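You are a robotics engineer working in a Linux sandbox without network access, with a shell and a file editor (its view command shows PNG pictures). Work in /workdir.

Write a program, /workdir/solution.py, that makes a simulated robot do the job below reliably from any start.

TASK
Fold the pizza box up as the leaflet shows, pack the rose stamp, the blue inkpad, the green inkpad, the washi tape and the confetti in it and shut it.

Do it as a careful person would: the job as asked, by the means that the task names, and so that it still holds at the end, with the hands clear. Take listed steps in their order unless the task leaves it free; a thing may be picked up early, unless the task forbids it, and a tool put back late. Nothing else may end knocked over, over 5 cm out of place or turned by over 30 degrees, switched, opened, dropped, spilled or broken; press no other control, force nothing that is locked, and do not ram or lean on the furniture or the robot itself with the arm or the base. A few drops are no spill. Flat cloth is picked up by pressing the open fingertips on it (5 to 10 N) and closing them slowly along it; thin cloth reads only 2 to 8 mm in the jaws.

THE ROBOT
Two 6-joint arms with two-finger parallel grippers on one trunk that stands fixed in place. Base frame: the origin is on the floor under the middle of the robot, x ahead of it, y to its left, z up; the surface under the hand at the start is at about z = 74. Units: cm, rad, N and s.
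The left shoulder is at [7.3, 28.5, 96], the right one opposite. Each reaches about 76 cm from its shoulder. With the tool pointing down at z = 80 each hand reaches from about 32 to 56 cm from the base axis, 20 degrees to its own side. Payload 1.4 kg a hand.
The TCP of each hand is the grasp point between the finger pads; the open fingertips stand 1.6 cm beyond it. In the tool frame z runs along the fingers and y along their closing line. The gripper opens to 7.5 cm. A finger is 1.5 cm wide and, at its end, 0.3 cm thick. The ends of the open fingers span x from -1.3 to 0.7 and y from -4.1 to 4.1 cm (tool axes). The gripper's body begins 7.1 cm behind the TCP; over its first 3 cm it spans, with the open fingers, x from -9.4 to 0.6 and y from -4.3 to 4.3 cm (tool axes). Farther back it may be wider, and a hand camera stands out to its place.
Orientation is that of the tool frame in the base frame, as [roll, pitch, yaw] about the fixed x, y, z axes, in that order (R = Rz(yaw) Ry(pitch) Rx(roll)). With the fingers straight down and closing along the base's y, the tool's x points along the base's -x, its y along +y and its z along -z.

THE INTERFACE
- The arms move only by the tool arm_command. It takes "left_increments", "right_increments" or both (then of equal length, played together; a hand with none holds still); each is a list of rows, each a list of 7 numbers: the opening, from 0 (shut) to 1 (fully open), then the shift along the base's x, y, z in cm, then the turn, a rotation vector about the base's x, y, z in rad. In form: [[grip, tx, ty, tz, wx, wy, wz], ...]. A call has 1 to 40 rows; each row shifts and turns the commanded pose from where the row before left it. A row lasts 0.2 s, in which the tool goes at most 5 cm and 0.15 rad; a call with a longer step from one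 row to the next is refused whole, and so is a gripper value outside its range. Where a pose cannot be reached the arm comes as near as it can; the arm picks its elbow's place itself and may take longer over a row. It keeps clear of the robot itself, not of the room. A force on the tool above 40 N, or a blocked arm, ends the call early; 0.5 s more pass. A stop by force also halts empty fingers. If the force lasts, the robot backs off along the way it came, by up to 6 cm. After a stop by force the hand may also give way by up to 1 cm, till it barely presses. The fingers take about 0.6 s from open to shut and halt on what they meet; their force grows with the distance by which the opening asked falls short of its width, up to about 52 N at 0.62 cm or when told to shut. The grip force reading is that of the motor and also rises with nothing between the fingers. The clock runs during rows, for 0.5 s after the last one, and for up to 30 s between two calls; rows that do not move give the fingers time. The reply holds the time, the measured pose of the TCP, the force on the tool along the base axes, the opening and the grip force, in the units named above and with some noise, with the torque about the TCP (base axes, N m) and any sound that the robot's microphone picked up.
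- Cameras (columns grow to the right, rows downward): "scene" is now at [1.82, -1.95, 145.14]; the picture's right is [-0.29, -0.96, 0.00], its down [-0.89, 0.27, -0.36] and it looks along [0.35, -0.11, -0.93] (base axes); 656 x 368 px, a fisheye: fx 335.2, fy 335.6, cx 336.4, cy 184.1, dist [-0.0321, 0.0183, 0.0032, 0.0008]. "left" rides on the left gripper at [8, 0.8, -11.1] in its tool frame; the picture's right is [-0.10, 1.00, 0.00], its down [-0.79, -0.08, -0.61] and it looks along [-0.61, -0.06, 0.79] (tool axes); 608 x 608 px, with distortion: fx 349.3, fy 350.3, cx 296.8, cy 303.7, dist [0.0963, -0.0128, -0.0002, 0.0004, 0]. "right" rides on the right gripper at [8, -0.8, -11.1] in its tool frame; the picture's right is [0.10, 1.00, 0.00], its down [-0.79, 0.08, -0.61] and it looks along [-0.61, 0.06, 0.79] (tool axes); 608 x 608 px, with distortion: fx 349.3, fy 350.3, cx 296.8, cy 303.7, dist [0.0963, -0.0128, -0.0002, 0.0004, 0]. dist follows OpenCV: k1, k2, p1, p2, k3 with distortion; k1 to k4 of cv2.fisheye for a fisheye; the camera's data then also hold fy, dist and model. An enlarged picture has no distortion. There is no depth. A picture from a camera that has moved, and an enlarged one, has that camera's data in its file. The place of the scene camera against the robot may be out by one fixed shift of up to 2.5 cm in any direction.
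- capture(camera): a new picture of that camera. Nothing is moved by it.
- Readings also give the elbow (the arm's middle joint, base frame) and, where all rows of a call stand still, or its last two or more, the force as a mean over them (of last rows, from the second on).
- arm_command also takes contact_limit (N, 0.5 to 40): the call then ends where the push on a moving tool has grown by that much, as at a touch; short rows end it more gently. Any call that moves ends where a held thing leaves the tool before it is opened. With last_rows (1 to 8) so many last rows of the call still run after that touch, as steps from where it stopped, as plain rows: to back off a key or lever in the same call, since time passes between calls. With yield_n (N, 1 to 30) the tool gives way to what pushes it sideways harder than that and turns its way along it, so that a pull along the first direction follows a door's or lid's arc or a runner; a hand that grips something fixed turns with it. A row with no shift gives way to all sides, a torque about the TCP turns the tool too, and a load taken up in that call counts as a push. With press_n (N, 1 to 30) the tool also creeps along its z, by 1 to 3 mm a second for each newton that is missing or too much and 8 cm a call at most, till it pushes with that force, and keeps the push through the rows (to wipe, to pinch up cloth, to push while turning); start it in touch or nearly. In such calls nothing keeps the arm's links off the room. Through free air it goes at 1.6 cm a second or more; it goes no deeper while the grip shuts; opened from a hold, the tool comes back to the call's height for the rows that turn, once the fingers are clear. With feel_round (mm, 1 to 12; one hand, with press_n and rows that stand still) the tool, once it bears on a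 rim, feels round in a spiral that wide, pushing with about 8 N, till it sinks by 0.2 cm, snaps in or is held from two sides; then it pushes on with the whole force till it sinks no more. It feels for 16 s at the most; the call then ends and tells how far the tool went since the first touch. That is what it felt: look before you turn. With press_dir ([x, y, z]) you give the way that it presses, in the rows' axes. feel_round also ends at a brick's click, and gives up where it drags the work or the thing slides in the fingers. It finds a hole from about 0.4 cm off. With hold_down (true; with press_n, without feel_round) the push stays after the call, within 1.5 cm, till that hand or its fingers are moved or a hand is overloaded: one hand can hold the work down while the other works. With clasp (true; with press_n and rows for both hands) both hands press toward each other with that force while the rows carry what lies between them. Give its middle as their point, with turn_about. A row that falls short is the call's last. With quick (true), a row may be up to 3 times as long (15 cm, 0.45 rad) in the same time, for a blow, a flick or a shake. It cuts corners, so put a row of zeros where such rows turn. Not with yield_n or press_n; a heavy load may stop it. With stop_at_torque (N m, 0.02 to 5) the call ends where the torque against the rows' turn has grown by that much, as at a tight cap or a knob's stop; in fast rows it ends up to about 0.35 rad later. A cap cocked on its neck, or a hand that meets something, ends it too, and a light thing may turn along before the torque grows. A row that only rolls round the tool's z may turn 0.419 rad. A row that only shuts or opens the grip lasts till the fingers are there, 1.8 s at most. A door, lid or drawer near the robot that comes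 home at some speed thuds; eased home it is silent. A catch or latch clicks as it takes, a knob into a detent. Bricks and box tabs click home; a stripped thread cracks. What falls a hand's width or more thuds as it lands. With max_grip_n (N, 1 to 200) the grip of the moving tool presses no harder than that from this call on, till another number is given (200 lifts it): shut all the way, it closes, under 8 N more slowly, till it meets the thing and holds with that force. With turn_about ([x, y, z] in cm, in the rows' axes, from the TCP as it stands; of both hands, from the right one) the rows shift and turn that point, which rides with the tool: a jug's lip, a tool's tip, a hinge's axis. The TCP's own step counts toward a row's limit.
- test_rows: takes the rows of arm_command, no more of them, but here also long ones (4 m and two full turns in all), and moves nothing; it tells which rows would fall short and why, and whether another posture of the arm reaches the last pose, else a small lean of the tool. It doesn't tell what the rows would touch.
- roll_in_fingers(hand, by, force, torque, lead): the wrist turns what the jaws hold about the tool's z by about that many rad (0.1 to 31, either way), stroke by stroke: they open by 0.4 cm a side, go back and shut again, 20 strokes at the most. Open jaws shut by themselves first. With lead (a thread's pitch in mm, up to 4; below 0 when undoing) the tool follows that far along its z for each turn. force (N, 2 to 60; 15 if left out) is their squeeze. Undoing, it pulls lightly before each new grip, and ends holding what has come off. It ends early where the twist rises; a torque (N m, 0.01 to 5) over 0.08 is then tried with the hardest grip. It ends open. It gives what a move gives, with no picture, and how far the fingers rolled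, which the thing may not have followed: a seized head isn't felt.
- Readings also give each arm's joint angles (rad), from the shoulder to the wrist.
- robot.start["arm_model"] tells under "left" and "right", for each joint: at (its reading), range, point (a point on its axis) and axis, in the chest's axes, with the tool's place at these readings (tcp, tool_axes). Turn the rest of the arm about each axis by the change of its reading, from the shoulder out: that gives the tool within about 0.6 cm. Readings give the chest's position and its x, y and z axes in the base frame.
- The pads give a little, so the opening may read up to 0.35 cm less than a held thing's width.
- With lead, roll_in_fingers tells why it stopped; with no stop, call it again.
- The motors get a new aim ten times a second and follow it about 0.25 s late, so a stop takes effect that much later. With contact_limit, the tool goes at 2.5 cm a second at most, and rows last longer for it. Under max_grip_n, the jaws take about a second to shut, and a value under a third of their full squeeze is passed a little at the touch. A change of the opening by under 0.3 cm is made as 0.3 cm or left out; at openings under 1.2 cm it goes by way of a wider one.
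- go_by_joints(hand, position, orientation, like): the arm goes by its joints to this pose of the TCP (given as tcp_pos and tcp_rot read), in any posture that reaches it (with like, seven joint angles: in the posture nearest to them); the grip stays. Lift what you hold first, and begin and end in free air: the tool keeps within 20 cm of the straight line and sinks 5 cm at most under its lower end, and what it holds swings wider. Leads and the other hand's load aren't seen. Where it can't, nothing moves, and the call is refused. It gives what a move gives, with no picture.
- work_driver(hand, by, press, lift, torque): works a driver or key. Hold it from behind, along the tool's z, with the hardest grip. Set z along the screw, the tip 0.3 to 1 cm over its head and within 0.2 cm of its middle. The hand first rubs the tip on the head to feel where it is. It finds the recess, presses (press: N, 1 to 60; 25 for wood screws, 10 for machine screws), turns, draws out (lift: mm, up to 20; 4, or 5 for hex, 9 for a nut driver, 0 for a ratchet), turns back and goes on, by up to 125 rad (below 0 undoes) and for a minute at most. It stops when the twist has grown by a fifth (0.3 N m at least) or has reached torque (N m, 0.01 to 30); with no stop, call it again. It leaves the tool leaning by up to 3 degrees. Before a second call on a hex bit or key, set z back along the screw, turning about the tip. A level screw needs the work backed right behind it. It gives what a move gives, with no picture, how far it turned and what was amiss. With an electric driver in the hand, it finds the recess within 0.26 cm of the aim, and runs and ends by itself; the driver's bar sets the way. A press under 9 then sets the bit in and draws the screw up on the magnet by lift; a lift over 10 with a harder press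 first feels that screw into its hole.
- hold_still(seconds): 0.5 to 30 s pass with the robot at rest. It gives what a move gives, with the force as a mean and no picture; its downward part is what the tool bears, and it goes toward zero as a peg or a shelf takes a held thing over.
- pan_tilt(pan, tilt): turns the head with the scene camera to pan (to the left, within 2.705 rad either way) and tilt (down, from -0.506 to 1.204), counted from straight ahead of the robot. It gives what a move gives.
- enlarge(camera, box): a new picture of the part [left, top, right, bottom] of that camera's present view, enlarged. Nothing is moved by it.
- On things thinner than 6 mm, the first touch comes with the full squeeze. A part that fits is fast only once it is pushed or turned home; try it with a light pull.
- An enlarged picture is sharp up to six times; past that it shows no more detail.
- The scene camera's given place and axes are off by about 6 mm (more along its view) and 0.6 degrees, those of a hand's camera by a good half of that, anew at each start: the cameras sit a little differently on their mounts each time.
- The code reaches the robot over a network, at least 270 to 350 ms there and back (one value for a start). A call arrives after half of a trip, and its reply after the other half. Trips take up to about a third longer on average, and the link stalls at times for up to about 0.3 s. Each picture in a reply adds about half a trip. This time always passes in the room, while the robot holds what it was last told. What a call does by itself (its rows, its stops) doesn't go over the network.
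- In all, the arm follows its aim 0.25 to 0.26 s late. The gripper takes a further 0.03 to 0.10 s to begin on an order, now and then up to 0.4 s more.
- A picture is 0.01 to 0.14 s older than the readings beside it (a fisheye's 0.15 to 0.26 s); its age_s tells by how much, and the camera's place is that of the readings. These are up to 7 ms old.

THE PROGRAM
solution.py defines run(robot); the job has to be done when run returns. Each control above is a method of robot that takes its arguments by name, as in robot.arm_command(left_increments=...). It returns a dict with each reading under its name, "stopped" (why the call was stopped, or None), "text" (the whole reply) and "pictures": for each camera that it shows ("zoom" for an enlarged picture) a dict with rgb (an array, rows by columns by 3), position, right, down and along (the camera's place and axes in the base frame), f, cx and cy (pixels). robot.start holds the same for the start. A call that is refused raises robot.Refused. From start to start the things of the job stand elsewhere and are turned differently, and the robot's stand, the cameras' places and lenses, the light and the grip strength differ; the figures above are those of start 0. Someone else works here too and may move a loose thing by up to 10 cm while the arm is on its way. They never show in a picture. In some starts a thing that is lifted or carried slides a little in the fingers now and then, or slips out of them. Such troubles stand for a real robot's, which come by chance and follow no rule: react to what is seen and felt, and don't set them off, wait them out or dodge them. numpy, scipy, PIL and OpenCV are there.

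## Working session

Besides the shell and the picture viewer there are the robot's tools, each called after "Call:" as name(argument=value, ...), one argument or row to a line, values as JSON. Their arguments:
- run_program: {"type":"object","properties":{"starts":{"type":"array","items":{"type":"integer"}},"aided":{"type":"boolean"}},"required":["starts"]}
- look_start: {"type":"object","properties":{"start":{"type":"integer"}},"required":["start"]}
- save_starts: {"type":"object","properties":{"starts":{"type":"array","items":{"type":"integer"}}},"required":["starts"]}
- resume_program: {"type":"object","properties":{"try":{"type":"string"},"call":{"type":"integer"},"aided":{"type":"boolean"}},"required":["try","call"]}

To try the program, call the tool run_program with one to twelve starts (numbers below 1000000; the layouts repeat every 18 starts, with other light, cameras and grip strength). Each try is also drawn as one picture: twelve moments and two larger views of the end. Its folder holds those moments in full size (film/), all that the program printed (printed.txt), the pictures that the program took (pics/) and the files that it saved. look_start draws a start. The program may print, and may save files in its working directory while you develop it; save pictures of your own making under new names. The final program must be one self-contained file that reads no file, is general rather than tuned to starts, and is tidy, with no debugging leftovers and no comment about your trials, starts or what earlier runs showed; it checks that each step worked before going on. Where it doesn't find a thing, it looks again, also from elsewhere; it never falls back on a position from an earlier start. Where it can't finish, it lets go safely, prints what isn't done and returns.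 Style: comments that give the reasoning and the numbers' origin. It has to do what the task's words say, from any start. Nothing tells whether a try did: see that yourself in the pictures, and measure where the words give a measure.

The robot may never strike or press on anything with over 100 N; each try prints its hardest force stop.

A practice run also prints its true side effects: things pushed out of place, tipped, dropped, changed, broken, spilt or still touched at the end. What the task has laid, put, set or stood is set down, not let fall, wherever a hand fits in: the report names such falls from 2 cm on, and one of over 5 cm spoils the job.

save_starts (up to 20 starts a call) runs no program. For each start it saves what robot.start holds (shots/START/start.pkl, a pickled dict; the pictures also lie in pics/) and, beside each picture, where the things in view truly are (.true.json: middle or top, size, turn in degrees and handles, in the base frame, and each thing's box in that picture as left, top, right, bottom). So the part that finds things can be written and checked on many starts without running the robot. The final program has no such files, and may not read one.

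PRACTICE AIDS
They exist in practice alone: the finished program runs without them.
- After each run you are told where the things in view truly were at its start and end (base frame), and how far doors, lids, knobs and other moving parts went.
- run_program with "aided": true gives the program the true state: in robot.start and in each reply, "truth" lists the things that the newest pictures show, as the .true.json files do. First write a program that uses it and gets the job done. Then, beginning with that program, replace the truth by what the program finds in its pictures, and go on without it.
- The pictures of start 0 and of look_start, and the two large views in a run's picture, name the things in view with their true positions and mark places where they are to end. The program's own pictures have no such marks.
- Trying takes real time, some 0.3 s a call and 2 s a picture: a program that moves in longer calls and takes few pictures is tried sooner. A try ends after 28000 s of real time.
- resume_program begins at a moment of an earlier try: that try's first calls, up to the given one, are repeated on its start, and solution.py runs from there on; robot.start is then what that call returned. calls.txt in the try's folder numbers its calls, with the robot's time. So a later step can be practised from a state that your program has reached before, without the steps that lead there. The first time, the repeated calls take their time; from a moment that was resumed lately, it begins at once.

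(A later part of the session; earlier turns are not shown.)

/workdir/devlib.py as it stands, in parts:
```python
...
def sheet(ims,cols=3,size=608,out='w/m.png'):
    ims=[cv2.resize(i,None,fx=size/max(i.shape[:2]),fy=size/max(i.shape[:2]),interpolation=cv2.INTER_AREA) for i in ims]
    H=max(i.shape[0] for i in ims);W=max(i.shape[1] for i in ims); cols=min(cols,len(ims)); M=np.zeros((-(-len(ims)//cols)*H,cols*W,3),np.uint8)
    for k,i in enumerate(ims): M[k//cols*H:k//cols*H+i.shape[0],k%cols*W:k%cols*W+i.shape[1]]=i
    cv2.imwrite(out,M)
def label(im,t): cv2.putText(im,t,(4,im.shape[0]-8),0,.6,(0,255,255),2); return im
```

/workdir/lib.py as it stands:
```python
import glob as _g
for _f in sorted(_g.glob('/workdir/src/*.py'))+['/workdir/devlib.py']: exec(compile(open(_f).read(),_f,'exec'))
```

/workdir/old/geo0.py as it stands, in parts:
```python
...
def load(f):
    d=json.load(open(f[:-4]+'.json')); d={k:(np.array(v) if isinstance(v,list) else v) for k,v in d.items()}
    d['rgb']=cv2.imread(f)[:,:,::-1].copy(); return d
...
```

Call:
run_program(
  starts=[0,1,2,8,10,11,12,14,15,17],
  aided=true,
)

```text
start 0: the program ran to its end; ended at 9 s after 6 calls; force stops 0; side effects: none; picture: runs/057_start0/film.png
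truly, at the start (base frame, cm): pizza box middle [31.7, 3.2, 74.1], turned -16.0 degrees; rose stamp middle [39.5, -20.6, 75.4], turned -85.0 degrees; pizza box inside top [31.8, 3.3, 74.2], turned -16.0 degrees; blue inkpad middle [46.7, -20.4, 75.3], turned -94.0 degrees; green inkpad middle [46.7, -27.6, 75.3], turned -86.0 degrees; washi tape middle [39.5, -27.7, 75.3], turned -90.0 degrees; confetti middle [32.3, -24.0, 75.4], turned -90.0 degrees; pizza box front wall middle [29.0, -6.1, 74.1], turned to -0.0 degrees (shut 90.0, open 0.0); pizza box left side middle [21.4, 6.2, 74.1], turned to -0.0 degrees (shut 90.0, open 0.0); pizza box left front ear middle [18.8, -3.1, 74.1], turned to -0.0 degrees (shut 90.0, open 0.0); pizza box wall top middle [28.2, -8.8, 74.1], turned to -0.0 degrees (shut 90.0, open 0.0); pizza box inner wall middle [27.5, -11.5, 74.1], turned to -0.0 degrees (shut 90.0, open 0.0); pizza box back wall middle [34.4, 12.5, 74.1], turned to -0.0 degrees (shut 90.0, open 0.0); pizza box left back ear middle [24.1, 15.4, 74.1], turned to 0.0 degrees (shut 90.0, open 0.0); pizza box right side middle [42.0, 0.2, 74.1], turned to -0.0 degrees (shut 90.0, open 0.0); pizza box right front ear middle [39.3, -9.1, 74.1], turned to -0.0 degrees (shut 90.0, open 0.0)
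truly, at the end (base frame, cm): pizza box middle [31.7, 3.2, 74.1], turned -16.0 degrees; rose stamp middle [39.5, -20.6, 75.4], turned -85.0 degrees; pizza box inside top [31.8, 3.3, 74.2], turned -16.0 degrees; blue inkpad middle [46.7, -20.4, 75.3], turned -94.0 degrees; green inkpad middle [46.7, -27.6, 75.3], turned -86.0 degrees; washi tape middle [39.5, -27.7, 75.3], turned -90.0 degrees; confetti middle [32.3, -24.0, 75.4], turned -90.0 degrees; folded cream t-shirt middle [51.2, -55.5, 77.1], turned -89.0 degrees; pizza box lid flap middle [39.4, 29.7, 74.1], turned to 0.0 degrees (shut 90.0, open 0.0); pizza box left lid wing middle [27.8, 24.3, 74.1], turned to 0.0 degrees (shut 90.0, open 0.0); folded cream t-shirt middle [51.5, -55.0, 75.0], turned -91.0 degrees; gift goods tray middle [39.5, -24.0, 74.6], turned -90.0 degrees; pizza box lid middle [37.0, 21.3, 74.1], turned to 0.0 degrees (shut 90.0, open 0.0); pizza box left back ear middle [24.1, 15.4, 74.1], turned to 0.0 degrees (shut 90.0, open 0.0)
truly, parts that move: pizza box front wall turns from 90 (shut) to 0 (open) degrees: -0 at the start, -0 to -0 on the way, -0 at the end; pizza box left side turns from 90 (shut) to 0 (open) degrees: -0 at the start, -0 to -0 on the way, -0 at the end; pizza box left front ear turns from 90 (shut) to 0 (open) degrees: -0 at the start, -0 to -0 on the way, -0 at the end; pizza box wall top turns from 90 (shut) to 0 (open) degrees: -0 at the start, -0 to -0 on the way, -0 at the end; pizza box inner wall turns from 90 (shut) to 0 (open) degrees: -0 at the start, -0 to -0 on the way, -0 at the end; pizza box back wall turns from 90 (shut) to 0 (open) degrees: -0 at the start, -0 to -0 on the way, -0 at the end; pizza box left back ear turns from 90 (shut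) to 0 (open) degrees: 0 at the start, 0 to 0 on the way, 0 at the end; pizza box right side turns from 90 (shut) to 0 (open) degrees: -0 at the start, -0 to -0 on the way, -0 at the end
True [255. 317.] [ 31.99   3.07 -16.38] [ 0.01  0.13 -0.18]

start 1: the program ran to its end; ended at 8 s after 6 calls; force stops 0; side effects: none; picture: runs/057_start1/film.png
truly, at the start (base frame, cm): pizza box middle [47.9, 20.4, 74.1], turned -9.0 degrees; rose stamp middle [43.2, -22.5, 75.4], turned 89.0 degrees; blue inkpad middle [36.1, -21.9, 75.3], turned 80.0 degrees; green inkpad middle [36.8, -14.7, 75.3], turned 87.0 degrees; washi tape middle [44.0, -15.4, 75.3], turned 84.0 degrees; confetti middle [50.8, -19.9, 75.4], turned 84.0 degrees; gift goods tray middle [43.6, -19.1, 74.6], turned 84.0 degrees; pizza box left front ear middle [35.8, 12.5, 74.1], turned to -0.0 degrees (shut 90.0, open 0.0); pizza box inner wall middle [45.4, 5.3, 74.1], turned to -0.0 degrees (shut 90.0, open 0.0); pizza box left side middle [37.3, 22.1, 74.1], turned to -0.0 degrees (shut 90.0, open 0.0); pizza box wall top middle [45.9, 8.0, 74.1], turned to -0.0 degrees (shut 90.0, open 0.0); pizza box front wall middle [46.3, 10.9, 74.1], turned to -0.0 degrees (shut 90.0, open 0.0); pizza box left back ear middle [38.8, 31.6, 74.1], turned to 0.0 degrees (shut 90.0, open 0.0); pizza box right front ear middle [56.9, 9.1, 74.1], turned to -0.0 degrees (shut 90.0, open 0.0); pizza box back wall middle [49.4, 29.9, 74.1], turned to -0.0 degrees (shut 90.0, open 0.0); pizza box right side middle [58.4, 18.7, 74.1], turned to -0.0 degrees (shut 90.0, open 0.0)
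truly, at the end (base frame, cm): pizza box middle [47.9, 20.4, 74.1], turned -9.0 degrees; rose stamp middle [43.2, -22.5, 75.4], turned 89.0 degrees; pizza box inside top [47.9, 20.5, 74.2], turned -9.0 degrees; blue inkpad middle [36.1, -21.9, 75.3], turned 80.0 degrees; green inkpad middle [36.8, -14.7, 75.3], turned 87.0 degrees; washi tape middle [44.0, -15.4, 75.3], turned 84.0 degrees; confetti middle [50.8, -19.9, 75.4], turned 84.0 degrees; pizza box left lid wing middle [41.3, 40.9, 74.1], turned to 0.0 degrees (shut 90.0, open 0.0); pizza box left back ear middle [38.8, 31.6, 74.1], turned to 0.0 degrees (shut 90.0, open 0.0); pizza box lid flap middle [52.2, 47.7, 74.1], turned to 0.0 degrees (shut 90.0, open 0.0); pizza box lid middle [50.9, 39.0, 74.1], turned to 0.0 degrees (shut 90.0, open 0.0); pizza box left side middle [37.3, 22.1, 74.1], turned to -0.0 degrees (shut 90.0, open 0.0); pizza box back wall middle [49.4, 29.9, 74.1], turned to -0.0 degrees (shut 90.0, open 0.0); folded cream t-shirt middle [61.2, -45.5, 77.1], turned -89.0 degrees; gift goods tray middle [43.6, -19.1, 74.6], turned 84.0 degrees
truly, parts that move: pizza box left front ear turns from 90 (shut) to 0 (open) degrees: -0 at the start, -0 to -0 on the way, -0 at the end; pizza box inner wall turns from 90 (shut) to 0 (open) degrees: -0 at the start, -0 to -0 on the way, -0 at the end; pizza box left side turns from 90 (shut) to 0 (open) degrees: -0 at the start, -0 to -0 on the way, -0 at the end; pizza box wall top turns from 90 (shut) to 0 (open) degrees: -0 at the start, -0 to -0 on the way, -0 at the end; pizza box front wall turns from 90 (shut) to 0 (open) degrees: -0 at the start, -0 to -0 on the way, -0 at the end; pizza box left back ear turns from 90 (shut) to 0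 (open) degrees: 0 at the start, 0 to 0 on the way, 0 at the end; pizza box right front ear turns from 90 (shut) to 0 (open) degrees: -0 at the start, -0 to -0 on the way, -0 at the end; pizza box back wall turns from 90 (shut) to 0 (open) degrees: -0 at the start, -0 to -0 on the way, -0 at the end
True [271. 318.] [48.73 20.2  -9.33] [ 1.27  0.6  -1.64]

start 2: the program ran to its end; ended at 8 s after 6 calls; force stops 0; side effects: none; picture: runs/057_start2/film.png
truly, at the start (base frame, cm): pizza box middle [45.4, 16.0, 74.1], turned 22.0 degrees; rose stamp middle [49.9, -10.6, 75.4], turned -85.0 degrees; pizza box inside top [45.4, 16.2, 74.2], turned 22.0 degrees; blue inkpad middle [57.1, -10.4, 75.3], turned -94.0 degrees; green inkpad middle [57.1, -17.6, 75.3], turned -87.0 degrees; washi tape middle [49.9, -17.7, 75.3], turned -90.0 degrees; confetti middle [42.7, -13.9, 75.4], turned -90.0 degrees; gift goods tray middle [49.9, -14.0, 74.6], turned -90.0 degrees; pizza box left side middle [35.5, 12.0, 74.1], turned to -0.0 degrees (shut 90.0, open 0.0); pizza box left front ear middle [39.2, 3.0, 74.1], turned to -0.0 degrees (shut 90.0, open 0.0); pizza box left back ear middle [31.9, 20.9, 74.1], turned to 0.0 degrees (shut 90.0, open 0.0); pizza box inner wall middle [51.2, 1.8, 74.1], turned to -0.0 degrees (shut 90.0, open 0.0); pizza box wall top middle [50.1, 4.4, 74.1], turned to -0.0 degrees (shut 90.0, open 0.0); pizza box front wall middle [49.1, 7.1, 74.1], turned to -0.0 degrees (shut 90.0, open 0.0); pizza box left lid wing middle [29.2, 30.1, 74.1], turned to 0.0 degrees (shut 90.0, open 0.0); pizza box back wall middle [41.8, 25.0, 74.1], turned to -0.0 degrees (shut 90.0, open 0.0)
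truly, at the end (base frame, cm): pizza box middle [45.4, 16.0, 74.1], turned 22.0 degrees; rose stamp middle [49.9, -10.6, 75.4], turned -85.0 degrees; pizza box inside top [45.4, 16.2, 74.2], turned 22.0 degrees; blue inkpad middle [57.1, -10.4, 75.3], turned -94.0 degrees; green inkpad middle [57.1, -17.6, 75.3], turned -87.0 degrees; washi tape middle [49.9, -17.7, 75.3], turned -90.0 degrees; confetti middle [42.7, -13.9, 75.4], turned -90.0 degrees; pizza box lid flap middle [35.0, 41.6, 74.1], turned to 0.0 degrees (shut 90.0, open 0.0); pizza box left lid wing middle [29.2, 30.1, 74.1], turned to 0.0 degrees (shut 90.0, open 0.0); pizza box lid middle [38.3, 33.5, 74.1], turned to 0.0 degrees (shut 90.0, open 0.0); pizza box right lid wing middle [47.2, 37.4, 74.1], turned to 0.0 degrees (shut 90.0, open 0.0); pizza box left back ear middle [31.9, 20.9, 74.1], turned to 0.0 degrees (shut 90.0, open 0.0); pizza box back wall middle [41.8, 25.0, 74.1], turned to -0.0 degrees (shut 90.0, open 0.0); folded cream t-shirt middle [61.2, -45.5, 77.1], turned -89.0 degrees; pizza box right back ear middle [51.7, 28.9, 74.1], turned to 0.0 degrees (shut 90.0, open 0.0); folded cream t-shirt middle [61.5, -45.1, 75.0], turned -91.0 degrees
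truly, parts that move: pizza box left side turns from 90 (shut) to 0 (open) degrees: -0 at the start, -0 to -0 on the way, -0 at the end; pizza box left front ear turns from 90 (shut) to 0 (open) degrees: -0 at the start, -0 to -0 on the way, -0 at the end; pizza box left back ear turns from 90 (shut) to 0 (open) degrees: 0 at the start, 0 to 0 on the way, 0 at the end; pizza box inner wall turns from 90 (shut) to 0 (open) degrees: -0 at the start, -0 to -0 on the way, -0 at the end; pizza box wall top turns from 90 (shut) to 0 (open) degrees: -0 at the start, -0 to -0 on the way, -0 at the end; pizza box front wall turns from 90 (shut) to 0 (open) degrees: -0 at the start, -0 to -0 on the way, -0 at the end; pizza box left lid wing turns from 90 (shut) to 0 (open) degrees: 0 at the start, 0 to 0 on the way, 0 at the end; pizza box back wall turns from 90 (shut) to 0 (open) degrees: -0 at the start, -0 to -0 on the way, -0 at the end
True [273. 323.] [45.58 14.38 21.77] [ 0.42  0.42 -0.58]

start 8: the program ran to its end; ended at 7 s after 6 calls; force stops 0; side effects: none; picture: runs/057_start8/film.png
truly, at the start (base frame, cm): pizza box middle [46.4, 29.1, 74.1], turned 5.0 degrees; rose stamp middle [46.9, -9.3, 75.4], turned -179.0 degrees; pizza box inside top [46.4, 29.2, 74.2], turned 5.0 degrees; blue inkpad middle [46.6, -16.5, 75.3], turned 173.0 degrees; green inkpad middle [39.4, -16.1, 75.3], turned 180.0 degrees; washi tape middle [39.8, -8.9, 75.3], turned 176.0 degrees; confetti middle [43.9, -1.9, 75.4], turned 176.0 degrees; pizza box left front ear middle [36.6, 18.5, 74.1], turned to -0.0 degrees (shut 90.0, open 0.0); pizza box left side middle [35.8, 28.2, 74.1], turned to -0.0 degrees (shut 90.0, open 0.0); pizza box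 front wall middle [47.3, 19.5, 74.1], turned to -0.0 degrees (shut 90.0, open 0.0); pizza box wall top middle [47.5, 16.6, 74.1], turned to -0.0 degrees (shut 90.0, open 0.0); gift goods tray middle [43.5, -9.1, 74.6], turned 176.0 degrees; pizza box inner wall middle [47.8, 13.8, 74.1], turned to -0.0 degrees (shut 90.0, open 0.0); pizza box left back ear middle [35.0, 37.7, 74.1], turned to 0.0 degrees (shut 90.0, open 0.0); pizza box back wall middle [45.6, 38.7, 74.1], turned to -0.0 degrees (shut 90.0, open 0.0); pizza box right front ear middle [57.9, 20.4, 74.1], turned to -0.0 degrees (shut 90.0, open 0.0)
truly, at the end (base frame, cm): pizza box middle [46.4, 29.1, 74.1], turned 5.0 degrees; rose stamp middle [46.9, -9.3, 75.4], turned -179.0 degrees; pizza box inside top [46.4, 29.2, 74.2], turned 5.0 degrees; blue inkpad middle [46.6, -16.5, 75.3], turned 173.0 degrees; green inkpad middle [39.4, -16.1, 75.3], turned 180.0 degrees; washi tape middle [39.8, -8.9, 75.3], turned 176.0 degrees; confetti middle [43.9, -1.9, 75.4], turned 176.0 degrees; pizza box left lid wing middle [35.1, 47.3, 74.1], turned to 0.0 degrees (shut 90.0, open 0.0); pizza box left back ear middle [35.0, 37.7, 74.1], turned to 0.0 degrees (shut 90.0, open 0.0); pizza box lid middle [44.8, 47.9, 74.1], turned to 0.0 degrees (shut 90.0, open 0.0); pizza box lid flap middle [44.0, 56.6, 74.1], turned to 0.0 degrees (shut 90.0, open 0.0); pizza box back wall middle [45.6, 38.7, 74.1], turned to -0.0 degrees (shut 90.0, open 0.0); pizza box left side middle [35.8, 28.2, 74.1], turned to -0.0 degrees (shut 90.0, open 0.0); pizza box right lid wing middle [54.4, 49.0, 74.1], turned to 0.0 degrees (shut 90.0, open 0.0); pizza box left front ear middle [36.6, 18.5, 74.1], turned to -0.0 degrees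 (shut 90.0, open 0.0); pizza box right back ear middle [56.2, 39.6, 74.1], turned to 0.0 degrees (shut 90.0, open 0.0)
truly, parts that move: pizza box left front ear turns from 90 (shut) to 0 (open) degrees: -0 at the start, -0 to -0 on the way, -0 at the end; pizza box left side turns from 90 (shut) to 0 (open) degrees: -0 at the start, -0 to -0 on the way, -0 at the end; pizza box front wall turns from 90 (shut) to 0 (open) degrees: -0 at the start, -0 to -0 on the way, -0 at the end; pizza box wall top turns from 90 (shut) to 0 (open) degrees: -0 at the start, -0 to -0 on the way, -0 at the end; pizza box inner wall turns from 90 (shut) to 0 (open) degrees: -0 at the start, -0 to -0 on the way, -0 at the end; pizza box left back ear turns from 90 (shut) to 0 (open) degrees: 0 at the start, 0 to 0 on the way, 0 at the end; pizza box back wall turns from 90 (shut) to 0 (open) degrees: -0 at the start, -0 to -0 on the way, -0 at the end; pizza box right front ear turns from 90 (shut) to 0 (open) degrees: -0 at the start, -0 to -0 on the way, -0 at the end
True [268. 320.] [46.1  29.09  5.05] [ 0.3   0.11 -0.  ]

start 10: the program ran to its end; ended at 8 s after 6 calls; force stops 0; side effects: none; picture: runs/057_start10/film.png
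truly, at the start (base frame, cm): pizza box middle [42.7, 29.2, 74.1], turned 10.0 degrees; rose stamp middle [39.7, -5.4, 75.4], turned 89.0 degrees; pizza box inside top [42.7, 29.4, 74.2], turned 10.0 degrees; blue inkpad middle [32.5, -4.9, 75.3], turned 81.0 degrees; green inkpad middle [33.2, 2.2, 75.3], turned 88.0 degrees; washi tape middle [40.4, 1.6, 75.3], turned 84.0 degrees; confetti middle [47.2, -2.8, 75.4], turned 84.0 degrees; pizza box left front ear middle [34.0, 17.7, 74.1], turned to -0.0 degrees (shut 90.0, open 0.0); pizza box left side middle [32.2, 27.3, 74.1], turned to -0.0 degrees (shut 90.0, open 0.0); pizza box front wall middle [44.5, 19.7, 74.1], turned to -0.0 degrees (shut 90.0, open 0.0); pizza box wall top middle [45.0, 16.9, 74.1], turned to -0.0 degrees (shut 90.0, open 0.0); pizza box inner wall middle [45.5, 14.1, 74.1], turned to -0.0 degrees (shut 90.0, open 0.0); pizza box left back ear middle [30.5, 36.7, 74.1], turned to 0.0 degrees (shut 90.0, open 0.0); pizza box back wall middle [41.0, 38.7, 74.1], turned to -0.0 degrees (shut 90.0, open 0.0); pizza box right front ear middle [55.0, 21.6, 74.1], turned to -0.0 degrees (shut 90.0, open 0.0); pizza box right side middle [53.3, 31.1, 74.1], turned to -0.0 degrees (shut 90.0, open 0.0)
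truly, at the end (base frame, cm): pizza box middle [42.7, 29.2, 74.1], turned 10.0 degrees; rose stamp middle [39.7, -5.4, 75.4], turned 89.0 degrees; pizza box inside top [42.7, 29.4, 74.2], turned 10.0 degrees; blue inkpad middle [32.5, -4.9, 75.3], turned 81.0 degrees; green inkpad middle [33.2, 2.2, 75.3], turned 88.0 degrees; washi tape middle [40.4, 1.6, 75.3], turned 84.0 degrees; confetti middle [47.2, -2.8, 75.4], turned 84.0 degrees; pizza box left lid wing middle [29.7, 46.3, 74.1], turned to 0.0 degrees (shut 90.0, open 0.0); pizza box left back ear middle [30.5, 36.7, 74.1], turned to 0.0 degrees (shut 90.0, open 0.0); pizza box lid flap middle [37.8, 56.4, 74.1], turned to 0.0 degrees (shut 90.0, open 0.0); pizza box lid middle [39.3, 47.8, 74.1], turned to 0.0 degrees (shut 90.0, open 0.0); pizza box back wall middle [41.0, 38.7, 74.1], turned to -0.0 degrees (shut 90.0, open 0.0); pizza box left side middle [32.2, 27.3, 74.1], turned to -0.0 degrees (shut 90.0, open 0.0); pizza box right lid wing middle [48.8, 49.8, 74.1], turned to 0.0 degrees (shut 90.0, open 0.0); pizza box right back ear middle [51.5, 40.6, 74.1], turned to 0.0 degrees (shut 90.0, open 0.0); folded cream t-shirt middle [56.2, -35.5, 77.1], turned -89.0 degrees
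truly, parts that move: pizza box left front ear turns from 90 (shut) to 0 (open) degrees: -0 at the start, -0 to -0 on the way, -0 at the end; pizza box left side turns from 90 (shut) to 0 (open) degrees: -0 at the start, -0 to -0 on the way, -0 at the end; pizza box front wall turns from 90 (shut) to 0 (open) degrees: -0 at the start, -0 to -0 on the way, -0 at the end; pizza box wall top turns from 90 (shut) to 0 (open) degrees: -0 at the start, -0 to -0 on the way, -0 at the end; pizza box inner wall turns from 90 (shut) to 0 (open) degrees: -0 at the start, -0 to -0 on the way, -0 at the end; pizza box left back ear turns from 90 (shut) to 0 (open) degrees: 0 at the start, 0 to 0 on the way, 0 at the end; pizza box back wall turns from 90 (shut) to 0 (open) degrees: -0 at the start, -0 to -0 on the way, -0 at the end; pizza box right front ear turns from 90 (shut) to 0 (open) degrees: -0 at the start, -0 to -0 on the way, -0 at the end
True [271. 322.] [41.95 30.09 10.41] [ 0.85  0.71 -0.98]

start 11: the program ran to its end; ended at 9 s after 6 calls; force stops 0; side effects: none; picture: runs/057_start11/film.png
truly, at the start (base frame, cm): pizza box middle [33.0, 9.3, 74.1], turned -5.0 degrees; rose stamp middle [34.0, -28.1, 75.4], turned 88.0 degrees; pizza box inside top [33.0, 9.4, 74.2], turned -5.0 degrees; blue inkpad middle [26.8, -27.4, 75.3], turned 79.0 degrees; green inkpad middle [27.7, -20.3, 75.3], turned 86.0 degrees; washi tape middle [34.9, -21.1, 75.3], turned 83.0 degrees; confetti middle [41.6, -25.7, 75.4], turned 83.0 degrees; gift goods tray middle [34.4, -24.8, 74.6], turned 83.0 degrees; pizza box front wall middle [32.1, -0.4, 74.1], turned to -0.0 degrees (shut 90.0, open 0.0); pizza box left front ear middle [21.4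, 0.6, 74.1], turned to -0.0 degrees (shut 90.0, open 0.0); pizza box wall top middle [31.8, -3.2, 74.1], turned to -0.0 degrees (shut 90.0, open 0.0); pizza box inner wall middle [31.5, -6.0, 74.1], turned to -0.0 degrees (shut 90.0, open 0.0); pizza box left side middle [22.3, 10.3, 74.1], turned to -0.0 degrees (shut 90.0, open 0.0); pizza box right front ear middle [42.7, -1.4, 74.1], turned to -0.0 degrees (shut 90.0, open 0.0); folded cream t-shirt middle [51.2, -50.5, 77.1], turned -89.0 degrees; pizza box right side middle [43.6, 8.2, 74.1], turned to -0.0 degrees (shut 90.0, open 0.0)
truly, at the end (base frame, cm): pizza box middle [33.0, 9.3, 74.1], turned -5.0 degrees; rose stamp middle [34.0, -28.1, 75.4], turned 88.0 degrees; pizza box inside top [33.0, 9.4, 74.2], turned -5.0 degrees; blue inkpad middle [26.8, -27.4, 75.3], turned 79.0 degrees; green inkpad middle [27.7, -20.3, 75.3], turned 86.0 degrees; washi tape middle [34.9, -21.1, 75.3], turned 83.0 degrees; confetti middle [41.6, -25.7, 75.4], turned 83.0 degrees; pizza box lid flap middle [35.6, 36.7, 74.1], turned to 0.0 degrees (shut 90.0, open 0.0); pizza box left lid wing middle [25.1, 29.3, 74.1], turned to 0.0 degrees (shut 90.0, open 0.0); folded cream t-shirt middle [51.2, -50.5, 77.1], turned -89.0 degrees; pizza box lid middle [34.8, 28.0, 74.1], turned to 0.0 degrees (shut 90.0, open 0.0); gift goods tray middle [34.4, -24.8, 74.6], turned 83.0 degrees; folded cream t-shirt middle [51.5, -50.1, 75.0], turned -91.0 degrees; pizza box left back ear middle [23.2, 19.8, 74.1], turned to 0.0 degrees (shut 90.0, open 0.0); pizza box right lid wing middle [44.4, 27.4, 74.1], turned to 0.0 degrees (shut 90.0, open 0.0); pizza box back wall middle [33.9, 18.9, 74.1], turned to -0.0 degrees (shut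 90.0, open 0.0)
truly, parts that move: pizza box front wall turns from 90 (shut) to 0 (open) degrees: -0 at the start, -0 to -0 on the way, -0 at the end; pizza box left front ear turns from 90 (shut) to 0 (open) degrees: -0 at the start, -0 to -0 on the way, -0 at the end; pizza box wall top turns from 90 (shut) to 0 (open) degrees: -0 at the start, -0 to -0 on the way, -0 at the end; pizza box inner wall turns from 90 (shut) to 0 (open) degrees: -0 at the start, -0 to -0 on the way, -0 at the end; pizza box left side turns from 90 (shut) to 0 (open) degrees: -0 at the start, -0 to -0 on the way, -0 at the end; pizza box right front ear turns from 90 (shut) to 0 (open) degrees: -0 at the start, -0 to -0 on the way, -0 at the end; pizza box right side turns from 90 (shut) to 0 (open) degrees: -0 at the start, -0 to -0 on the way, -0 at the end; pizza box lid flap turns from 90 (shut) to 0 (open) degrees: 0 at the start, 0 to 0 on the way, 0 at the end
True [278. 316.] [34.21  8.44 -5.46] [ 0.19 -0.04  0.37]

start 12: the program ran to its end; ended at 8 s after 6 calls; force stops 0; side effects: none; picture: runs/057_start12/film.png
truly, at the start (base frame, cm): pizza box middle [31.8, 14.5, 74.1], turned -19.0 degrees; rose stamp middle [44.3, -18.0, 75.4], turned -176.0 degrees; pizza box inside top [31.9, 14.6, 74.2], turned -19.0 degrees; blue inkpad middle [44.3, -25.2, 75.3], turned 175.0 degrees; green inkpad middle [37.1, -25.1, 75.3], turned -178.0 degrees; washi tape middle [37.2, -17.9, 75.3], turned 179.0 degrees; confetti middle [41.1, -10.8, 75.4], turned 179.0 degrees; pizza box front wall middle [28.7, 5.3, 74.1], turned to -0.0 degrees (shut 90.0, open 0.0); pizza box wall top middle [27.8, 2.6, 74.1], turned to -0.0 degrees (shut 90.0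, open 0.0); pizza box inner wall middle [26.9, -0.1, 74.1], turned to -0.0 degrees (shut 90.0, open 0.0); pizza box left front ear middle [18.6, 8.7, 74.1], turned to -0.0 degrees (shut 90.0, open 0.0); pizza box left side middle [21.7, 17.9, 74.1], turned to -0.0 degrees (shut 90.0, open 0.0); pizza box right front ear middle [38.8, 1.8, 74.1], turned to -0.0 degrees (shut 90.0, open 0.0); gift goods tray middle [40.9, -18.0, 74.6], turned 179.0 degrees; pizza box right side middle [42.0, 11.0, 74.1], turned to -0.0 degrees (shut 90.0, open 0.0); pizza box back wall middle [34.9, 23.6, 74.1], turned to -0.0 degrees (shut 90.0, open 0.0)
truly, at the end (base frame, cm): pizza box middle [31.8, 14.5, 74.1], turned -19.0 degrees; rose stamp middle [44.3, -18.0, 75.4], turned -176.0 degrees; pizza box inside top [31.9, 14.6, 74.2], turned -19.0 degrees; blue inkpad middle [44.3, -25.2, 75.3], turned 175.0 degrees; green inkpad middle [37.1, -25.1, 75.3], turned -178.0 degrees; washi tape middle [37.2, -17.9, 75.3], turned 179.0 degrees; confetti middle [41.1, -10.8, 75.4], turned 179.0 degrees; pizza box left lid wing middle [28.8, 35.7, 74.1], turned to 0.0 degrees (shut 90.0, open 0.0); pizza box lid flap middle [40.7, 40.6, 74.1], turned to 0.0 degrees (shut 90.0, open 0.0); pizza box lid middle [37.9, 32.3, 74.1], turned to 0.0 degrees (shut 90.0, open 0.0); pizza box left back ear middle [24.8, 27.0, 74.1], turned to 0.0 degrees (shut 90.0, open 0.0); folded cream t-shirt middle [51.2, -45.5, 77.1], turned -89.0 degrees; folded cream t-shirt middle [51.5, -45.1, 75.0], turned -91.0 degrees; pizza box back wall middle [34.9, 23.6, 74.1], turned to -0.0 degrees (shut 90.0, open 0.0); pizza box right lid wing middle [47.2, 29.5, 74.1], turned to 0.0 degrees (shut 90.0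, open 0.0); pizza box left side middle [21.7, 17.9, 74.1], turned to -0.0 degrees (shut 90.0, open 0.0)
truly, parts that move: pizza box front wall turns from 90 (shut) to 0 (open) degrees: -0 at the start, -0 to -0 on the way, -0 at the end; pizza box wall top turns from 90 (shut) to 0 (open) degrees: -0 at the start, -0 to -0 on the way, -0 at the end; pizza box inner wall turns from 90 (shut) to 0 (open) degrees: -0 at the start, -0 to -0 on the way, -0 at the end; pizza box left front ear turns from 90 (shut) to 0 (open) degrees: -0 at the start, -0 to -0 on the way, -0 at the end; pizza box left side turns from 90 (shut) to 0 (open) degrees: -0 at the start, -0 to -0 on the way, -0 at the end; pizza box right front ear turns from 90 (shut) to 0 (open) degrees: -0 at the start, -0 to -0 on the way, -0 at the end; pizza box right side turns from 90 (shut) to 0 (open) degrees: -0 at the start, -0 to -0 on the way, -0 at the end; pizza box back wall turns from 90 (shut) to 0 (open) degrees: -0 at the start, -0 to -0 on the way, -0 at the end
True [257. 313.] [ 31.74  15.49 -18.28] [ 0.26  0.11 -0.1 ]

start 14: the program ran to its end; ended at 7 s after 6 calls; force stops 0; side effects: none; picture: runs/057_start14/film.png
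truly, at the start (base frame, cm): pizza box middle [32.3, 19.2, 74.1], turned -8.0 degrees; rose stamp middle [38.6, -7.1, 75.4], turned -108.0 degrees; pizza box inside top [32.4, 19.4, 74.2], turned -8.0 degrees; blue inkpad middle [45.4, -9.7, 75.3], turned -117.0 degrees; green inkpad middle [42.5, -16.3, 75.3], turned -109.0 degrees; washi tape middle [35.9, -13.6, 75.3], turned -113.0 degrees; confetti middle [30.7, -7.4, 75.4], turned -113.0 degrees; pizza box right side middle [42.9, 17.7, 74.1], turned to -0.0 degrees (shut 90.0, open 0.0); pizza box front wall middle [30.9, 9.7, 74.1], turned to -0.0 degrees (shut 90.0, open 0.0); pizza box right front ear middle [41.5, 8.1, 74.1], turned to -0.0 degrees (shut 90.0, open 0.0); pizza box wall top middle [30.5, 6.8, 74.1], turned to -0.0 degrees (shut 90.0, open 0.0); pizza box back wall middle [33.7, 28.8, 74.1], turned to -0.0 degrees (shut 90.0, open 0.0); pizza box right back ear middle [44.3, 27.2, 74.1], turned to 0.0 degrees (shut 90.0, open 0.0); pizza box inner wall middle [30.1, 4.0, 74.1], turned to -0.0 degrees (shut 90.0, open 0.0); pizza box left side middle [21.7, 20.8, 74.1], turned to -0.0 degrees (shut 90.0, open 0.0); gift goods tray middle [37.3, -10.2, 74.6], turned -113.0 degrees
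truly, at the end (base frame, cm): pizza box middle [32.3, 19.2, 74.1], turned -8.0 degrees; rose stamp middle [38.6, -7.1, 75.4], turned -108.0 degrees; pizza box inside top [32.4, 19.4, 74.2], turned -8.0 degrees; blue inkpad middle [45.4, -9.7, 75.3], turned -117.0 degrees; green inkpad middle [42.5, -16.3, 75.3], turned -109.0 degrees; washi tape middle [35.9, -13.6, 75.3], turned -113.0 degrees; confetti middle [30.7, -7.4, 75.4], turned -113.0 degrees; pizza box left lid wing middle [25.5, 39.6, 74.1], turned to 0.0 degrees (shut 90.0, open 0.0); pizza box lid flap middle [36.3, 46.5, 74.1], turned to 0.0 degrees (shut 90.0, open 0.0); pizza box lid middle [35.1, 37.9, 74.1], turned to 0.0 degrees (shut 90.0, open 0.0); pizza box left back ear middle [23.1, 30.2, 74.1], turned to 0.0 degrees (shut 90.0, open 0.0); pizza box back wall middle [33.7, 28.8, 74.1], turned to -0.0 degrees (shut 90.0, open 0.0); pizza box right lid wing middle [44.7, 36.8, 74.1], turned to 0.0 degrees (shut 90.0, open 0.0); folded cream t-shirt middle [51.2, -40.5, 77.1], turned -89.0 degrees; pizza box left side middle [21.7, 20.8, 74.1], turned to -0.0 degrees (shut 90.0, open 0.0); folded cream t-shirt middle [51.5, -40.1, 75.0], turned -91.0 degrees
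truly, parts that move: pizza box right side turns from 90 (shut) to 0 (open) degrees: -0 at the start, -0 to -0 on the way, -0 at the end; pizza box front wall turns from 90 (shut) to 0 (open) degrees: -0 at the start, -0 to -0 on the way, -0 at the end; pizza box right front ear turns from 90 (shut) to 0 (open) degrees: -0 at the start, -0 to -0 on the way, -0 at the end; pizza box wall top turns from 90 (shut) to 0 (open) degrees: -0 at the start, -0 to -0 on the way, -0 at the end; pizza box back wall turns from 90 (shut) to 0 (open) degrees: -0 at the start, -0 to -0 on the way, -0 at the end; pizza box right back ear turns from 90 (shut) to 0 (open) degrees: 0 at the start, 0 to 0 on the way, 0 at the end; pizza box inner wall turns from 90 (shut) to 0 (open) degrees: -0 at the start, -0 to -0 on the way, -0 at the end; pizza box left side turns from 90 (shut) to 0 (open) degrees: -0 at the start, -0 to -0 on the way, -0 at the end
True [262. 314.] [31.87 18.92 -8.05] [ 0.13  0.28 -0.41]

start 15: the program ran to its end; ended at 8 s after 6 calls; force stops 0; side effects: none; picture: runs/057_start15/film.png
truly, at the start (base frame, cm): pizza box middle [33.7, 20.4, 74.1], turned -15.0 degrees; rose stamp middle [32.6, -13.9, 75.4], turned 26.0 degrees; pizza box inside top [33.7, 20.6, 74.2], turned -15.0 degrees; blue inkpad middle [29.9, -7.2, 75.3], turned 17.0 degrees; green inkpad middle [36.6, -4.6, 75.3], turned 25.0 degrees; washi tape middle [39.3, -11.3, 75.3], turned 21.0 degrees; confetti middle [38.4, -19.4, 75.4], turned 21.0 degrees; gift goods tray middle [35.8, -12.7, 74.6], turned 21.0 degrees; pizza box front wall middle [31.2, 11.1, 74.1], turned to -0.0 degrees (shut 90.0, open 0.0); pizza box wall top middle [30.5, 8.3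, 74.1], turned to -0.0 degrees (shut 90.0, open 0.0); pizza box left front ear middle [20.9, 13.8, 74.1], turned to -0.0 degrees (shut 90.0, open 0.0); pizza box left side middle [23.3, 23.2, 74.1], turned to -0.0 degrees (shut 90.0, open 0.0); pizza box inner wall middle [29.7, 5.6, 74.1], turned to -0.0 degrees (shut 90.0, open 0.0); pizza box right front ear middle [41.5, 8.3, 74.1], turned to -0.0 degrees (shut 90.0, open 0.0); pizza box back wall middle [36.1, 29.8, 74.1], turned to -0.0 degrees (shut 90.0, open 0.0); pizza box right side middle [44.0, 17.7, 74.1], turned to -0.0 degrees (shut 90.0, open 0.0)
truly, at the end (base frame, cm): pizza box middle [33.7, 20.4, 74.1], turned -15.0 degrees; rose stamp middle [32.6, -13.9, 75.4], turned 26.0 degrees; pizza box inside top [33.7, 20.6, 74.2], turned -15.0 degrees; blue inkpad middle [29.9, -7.2, 75.3], turned 17.0 degrees; green inkpad middle [36.6, -4.6, 75.3], turned 25.0 degrees; washi tape middle [39.3, -11.3, 75.3], turned 21.0 degrees; confetti middle [38.4, -19.4, 75.4], turned 21.0 degrees; pizza box left lid wing middle [29.2, 41.5, 74.1], turned to 0.0 degrees (shut 90.0, open 0.0); pizza box lid flap middle [40.7, 47.1, 74.1], turned to 0.0 degrees (shut 90.0, open 0.0); pizza box left back ear middle [25.8, 32.4, 74.1], turned to 0.0 degrees (shut 90.0, open 0.0); pizza box lid middle [38.5, 38.7, 74.1], turned to 0.0 degrees (shut 90.0, open 0.0); pizza box back wall middle [36.1, 29.8, 74.1], turned to -0.0 degrees (shut 90.0, open 0.0); folded cream t-shirt middle [51.2, -40.5, 77.1], turned -89.0 degrees; pizza box left side middle [23.3, 23.2, 74.1], turned to -0.0 degrees (shut 90.0, open 0.0); folded cream t-shirt middle [51.5, -40.1, 75.0], turned -91.0 degrees; pizza box right lid wing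 middle [47.9, 36.5, 74.1], turned to 0.0 degrees (shut 90.0, open 0.0)
truly, parts that move: pizza box front wall turns from 90 (shut) to 0 (open) degrees: -0 at the start, -0 to -0 on the way, -0 at the end; pizza box wall top turns from 90 (shut) to 0 (open) degrees: -0 at the start, -0 to -0 on the way, -0 at the end; pizza box left front ear turns from 90 (shut) to 0 (open) degrees: -0 at the start, -0 to -0 on the way, -0 at the end; pizza box left side turns from 90 (shut) to 0 (open) degrees: -0 at the start, -0 to -0 on the way, -0 at the end; pizza box inner wall turns from 90 (shut) to 0 (open) degrees: -0 at the start, -0 to -0 on the way, -0 at the end; pizza box right front ear turns from 90 (shut) to 0 (open) degrees: -0 at the start, -0 to -0 on the way, -0 at the end; pizza box back wall turns from 90 (shut) to 0 (open) degrees: -0 at the start, -0 to -0 on the way, -0 at the end; pizza box right side turns from 90 (shut) to 0 (open) degrees: -0 at the start, -0 to -0 on the way, -0 at the end
True [271. 311.] [ 34.3   20.2  -14.58] [ 0.5   0.2  -0.45]

start 17: the program ran to its end; ended at 8 s after 6 calls; force stops 0; side effects: none; picture: runs/057_start17/film.png
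truly, at the start (base frame, cm): pizza box middle [33.4, 18.1, 74.1], turned -10.0 degrees; rose stamp middle [30.9, -12.0, 75.4], turned -16.0 degrees; pizza box inside top [33.4, 18.2, 74.2], turned -10.0 degrees; blue inkpad middle [33.2, -5.2, 75.3], turned -24.0 degrees; green inkpad middle [40.0, -7.8, 75.3], turned -17.0 degrees; washi tape middle [37.5, -14.5, 75.3], turned -21.0 degrees; confetti middle [31.5, -20.0, 75.4], turned -21.0 degrees; gift goods tray middle [34.1, -13.2, 74.6], turned -21.0 degrees; pizza box front wall middle [31.7, 8.6, 74.1], turned to -0.0 degrees (shut 90.0, open 0.0); pizza box left front ear middle [21.1, 10.4, 74.1], turned to -0.0 degrees (shut 90.0, open 0.0); pizza box wall top middle [31.2, 5.8, 74.1], turned to -0.0 degrees (shut 90.0, open 0.0); pizza box inner wall middle [30.7, 3.0, 74.1], turned to -0.0 degrees (shut 90.0, open 0.0); pizza box left side middle [22.8, 20.0, 74.1], turned to -0.0 degrees (shut 90.0, open 0.0); pizza box right front ear middle [42.2, 6.7, 74.1], turned to -0.0 degrees (shut 90.0, open 0.0); pizza box right side middle [43.9, 16.2, 74.1], turned to -0.0 degrees (shut 90.0, open 0.0); pizza box left back ear middle [24.5, 29.4, 74.1], turned to 0.0 degrees (shut 90.0, open 0.0)
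truly, at the end (base frame, cm): pizza box middle [33.4, 18.1, 74.1], turned -10.0 degrees; rose stamp middle [30.9, -12.0, 75.4], turned -16.0 degrees; pizza box inside top [33.4, 18.2, 74.2], turned -10.0 degrees; blue inkpad middle [33.2, -5.2, 75.3], turned -24.0 degrees; green inkpad middle [40.0, -7.8, 75.3], turned -17.0 degrees; washi tape middle [37.5, -14.5, 75.3], turned -21.0 degrees; confetti middle [31.5, -20.0, 75.4], turned -21.0 degrees; pizza box left lid wing middle [27.2, 38.7, 74.1], turned to 0.0 degrees (shut 90.0, open 0.0); pizza box lid flap middle [38.2, 45.3, 74.1], turned to 0.0 degrees (shut 90.0, open 0.0); pizza box lid middle [36.6, 36.7, 74.1], turned to 0.0 degrees (shut 90.0, open 0.0); pizza box left back ear middle [24.5, 29.4, 74.1], turned to 0.0 degrees (shut 90.0, open 0.0); pizza box back wall middle [35.0, 27.6, 74.1], turned to -0.0 degrees (shut 90.0, open 0.0); folded cream t-shirt middle [51.2, -40.5, 77.1], turned -89.0 degrees; pizza box right lid wing middle [46.2, 35.3, 74.1], turned to 0.0 degrees (shut 90.0, open 0.0); folded cream t-shirt middle [51.5, -40.1, 75.0], turned -91.0 degrees; pizza box left side middle [22.8, 20.0, 74.1], turned to -0.0 degrees (shut 90.0, open 0.0)
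truly, parts that move: pizza box front wall turns from 90 (shut) to 0 (open) degrees: -0 at the start, -0 to -0 on the way, -0 at the end; pizza box left front ear turns from 90 (shut) to 0 (open) degrees: -0 at the start, -0 to -0 on the way, -0 at the end; pizza box wall top turns from 90 (shut) to 0 (open) degrees: -0 at the start, -0 to -0 on the way, -0 at the end; pizza box inner wall turns from 90 (shut) to 0 (open) degrees: -0 at the start, -0 to -0 on the way, -0 at the end; pizza box left side turns from 90 (shut) to 0 (open) degrees: -0 at the start, -0 to -0 on the way, -0 at the end; pizza box right front ear turns from 90 (shut) to 0 (open) degrees: -0 at the start, -0 to -0 on the way, -0 at the end; pizza box right side turns from 90 (shut) to 0 (open) degrees: -0 at the start, -0 to -0 on the way, -0 at the end; pizza box left back ear turns from 90 (shut) to 0 (open) degrees: 0 at the start, 0 to 0 on the way, 0 at the end
True [274. 313.] [ 32.4   18.58 -10.35] [ 0.    0.62 -0.48]
```

```bash
cd /workdir && cat > t3.py <<'E'
from lib import *
ims=[]
for f in sorted(glob.glob('runs/05[67]_start*/sv.pkl'),key=lambda f:int(f.split('start')[1].split('/')[0])):
    d=pickle.load(open(f,'rb')); ims.append(label(np.ascontiguousarray(d['head']['rgb'][:,:,::-1]),f.split('/')[1]))
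sheet(ims,3,656)
E
python3 t3.py
```

```text
(no output)
```

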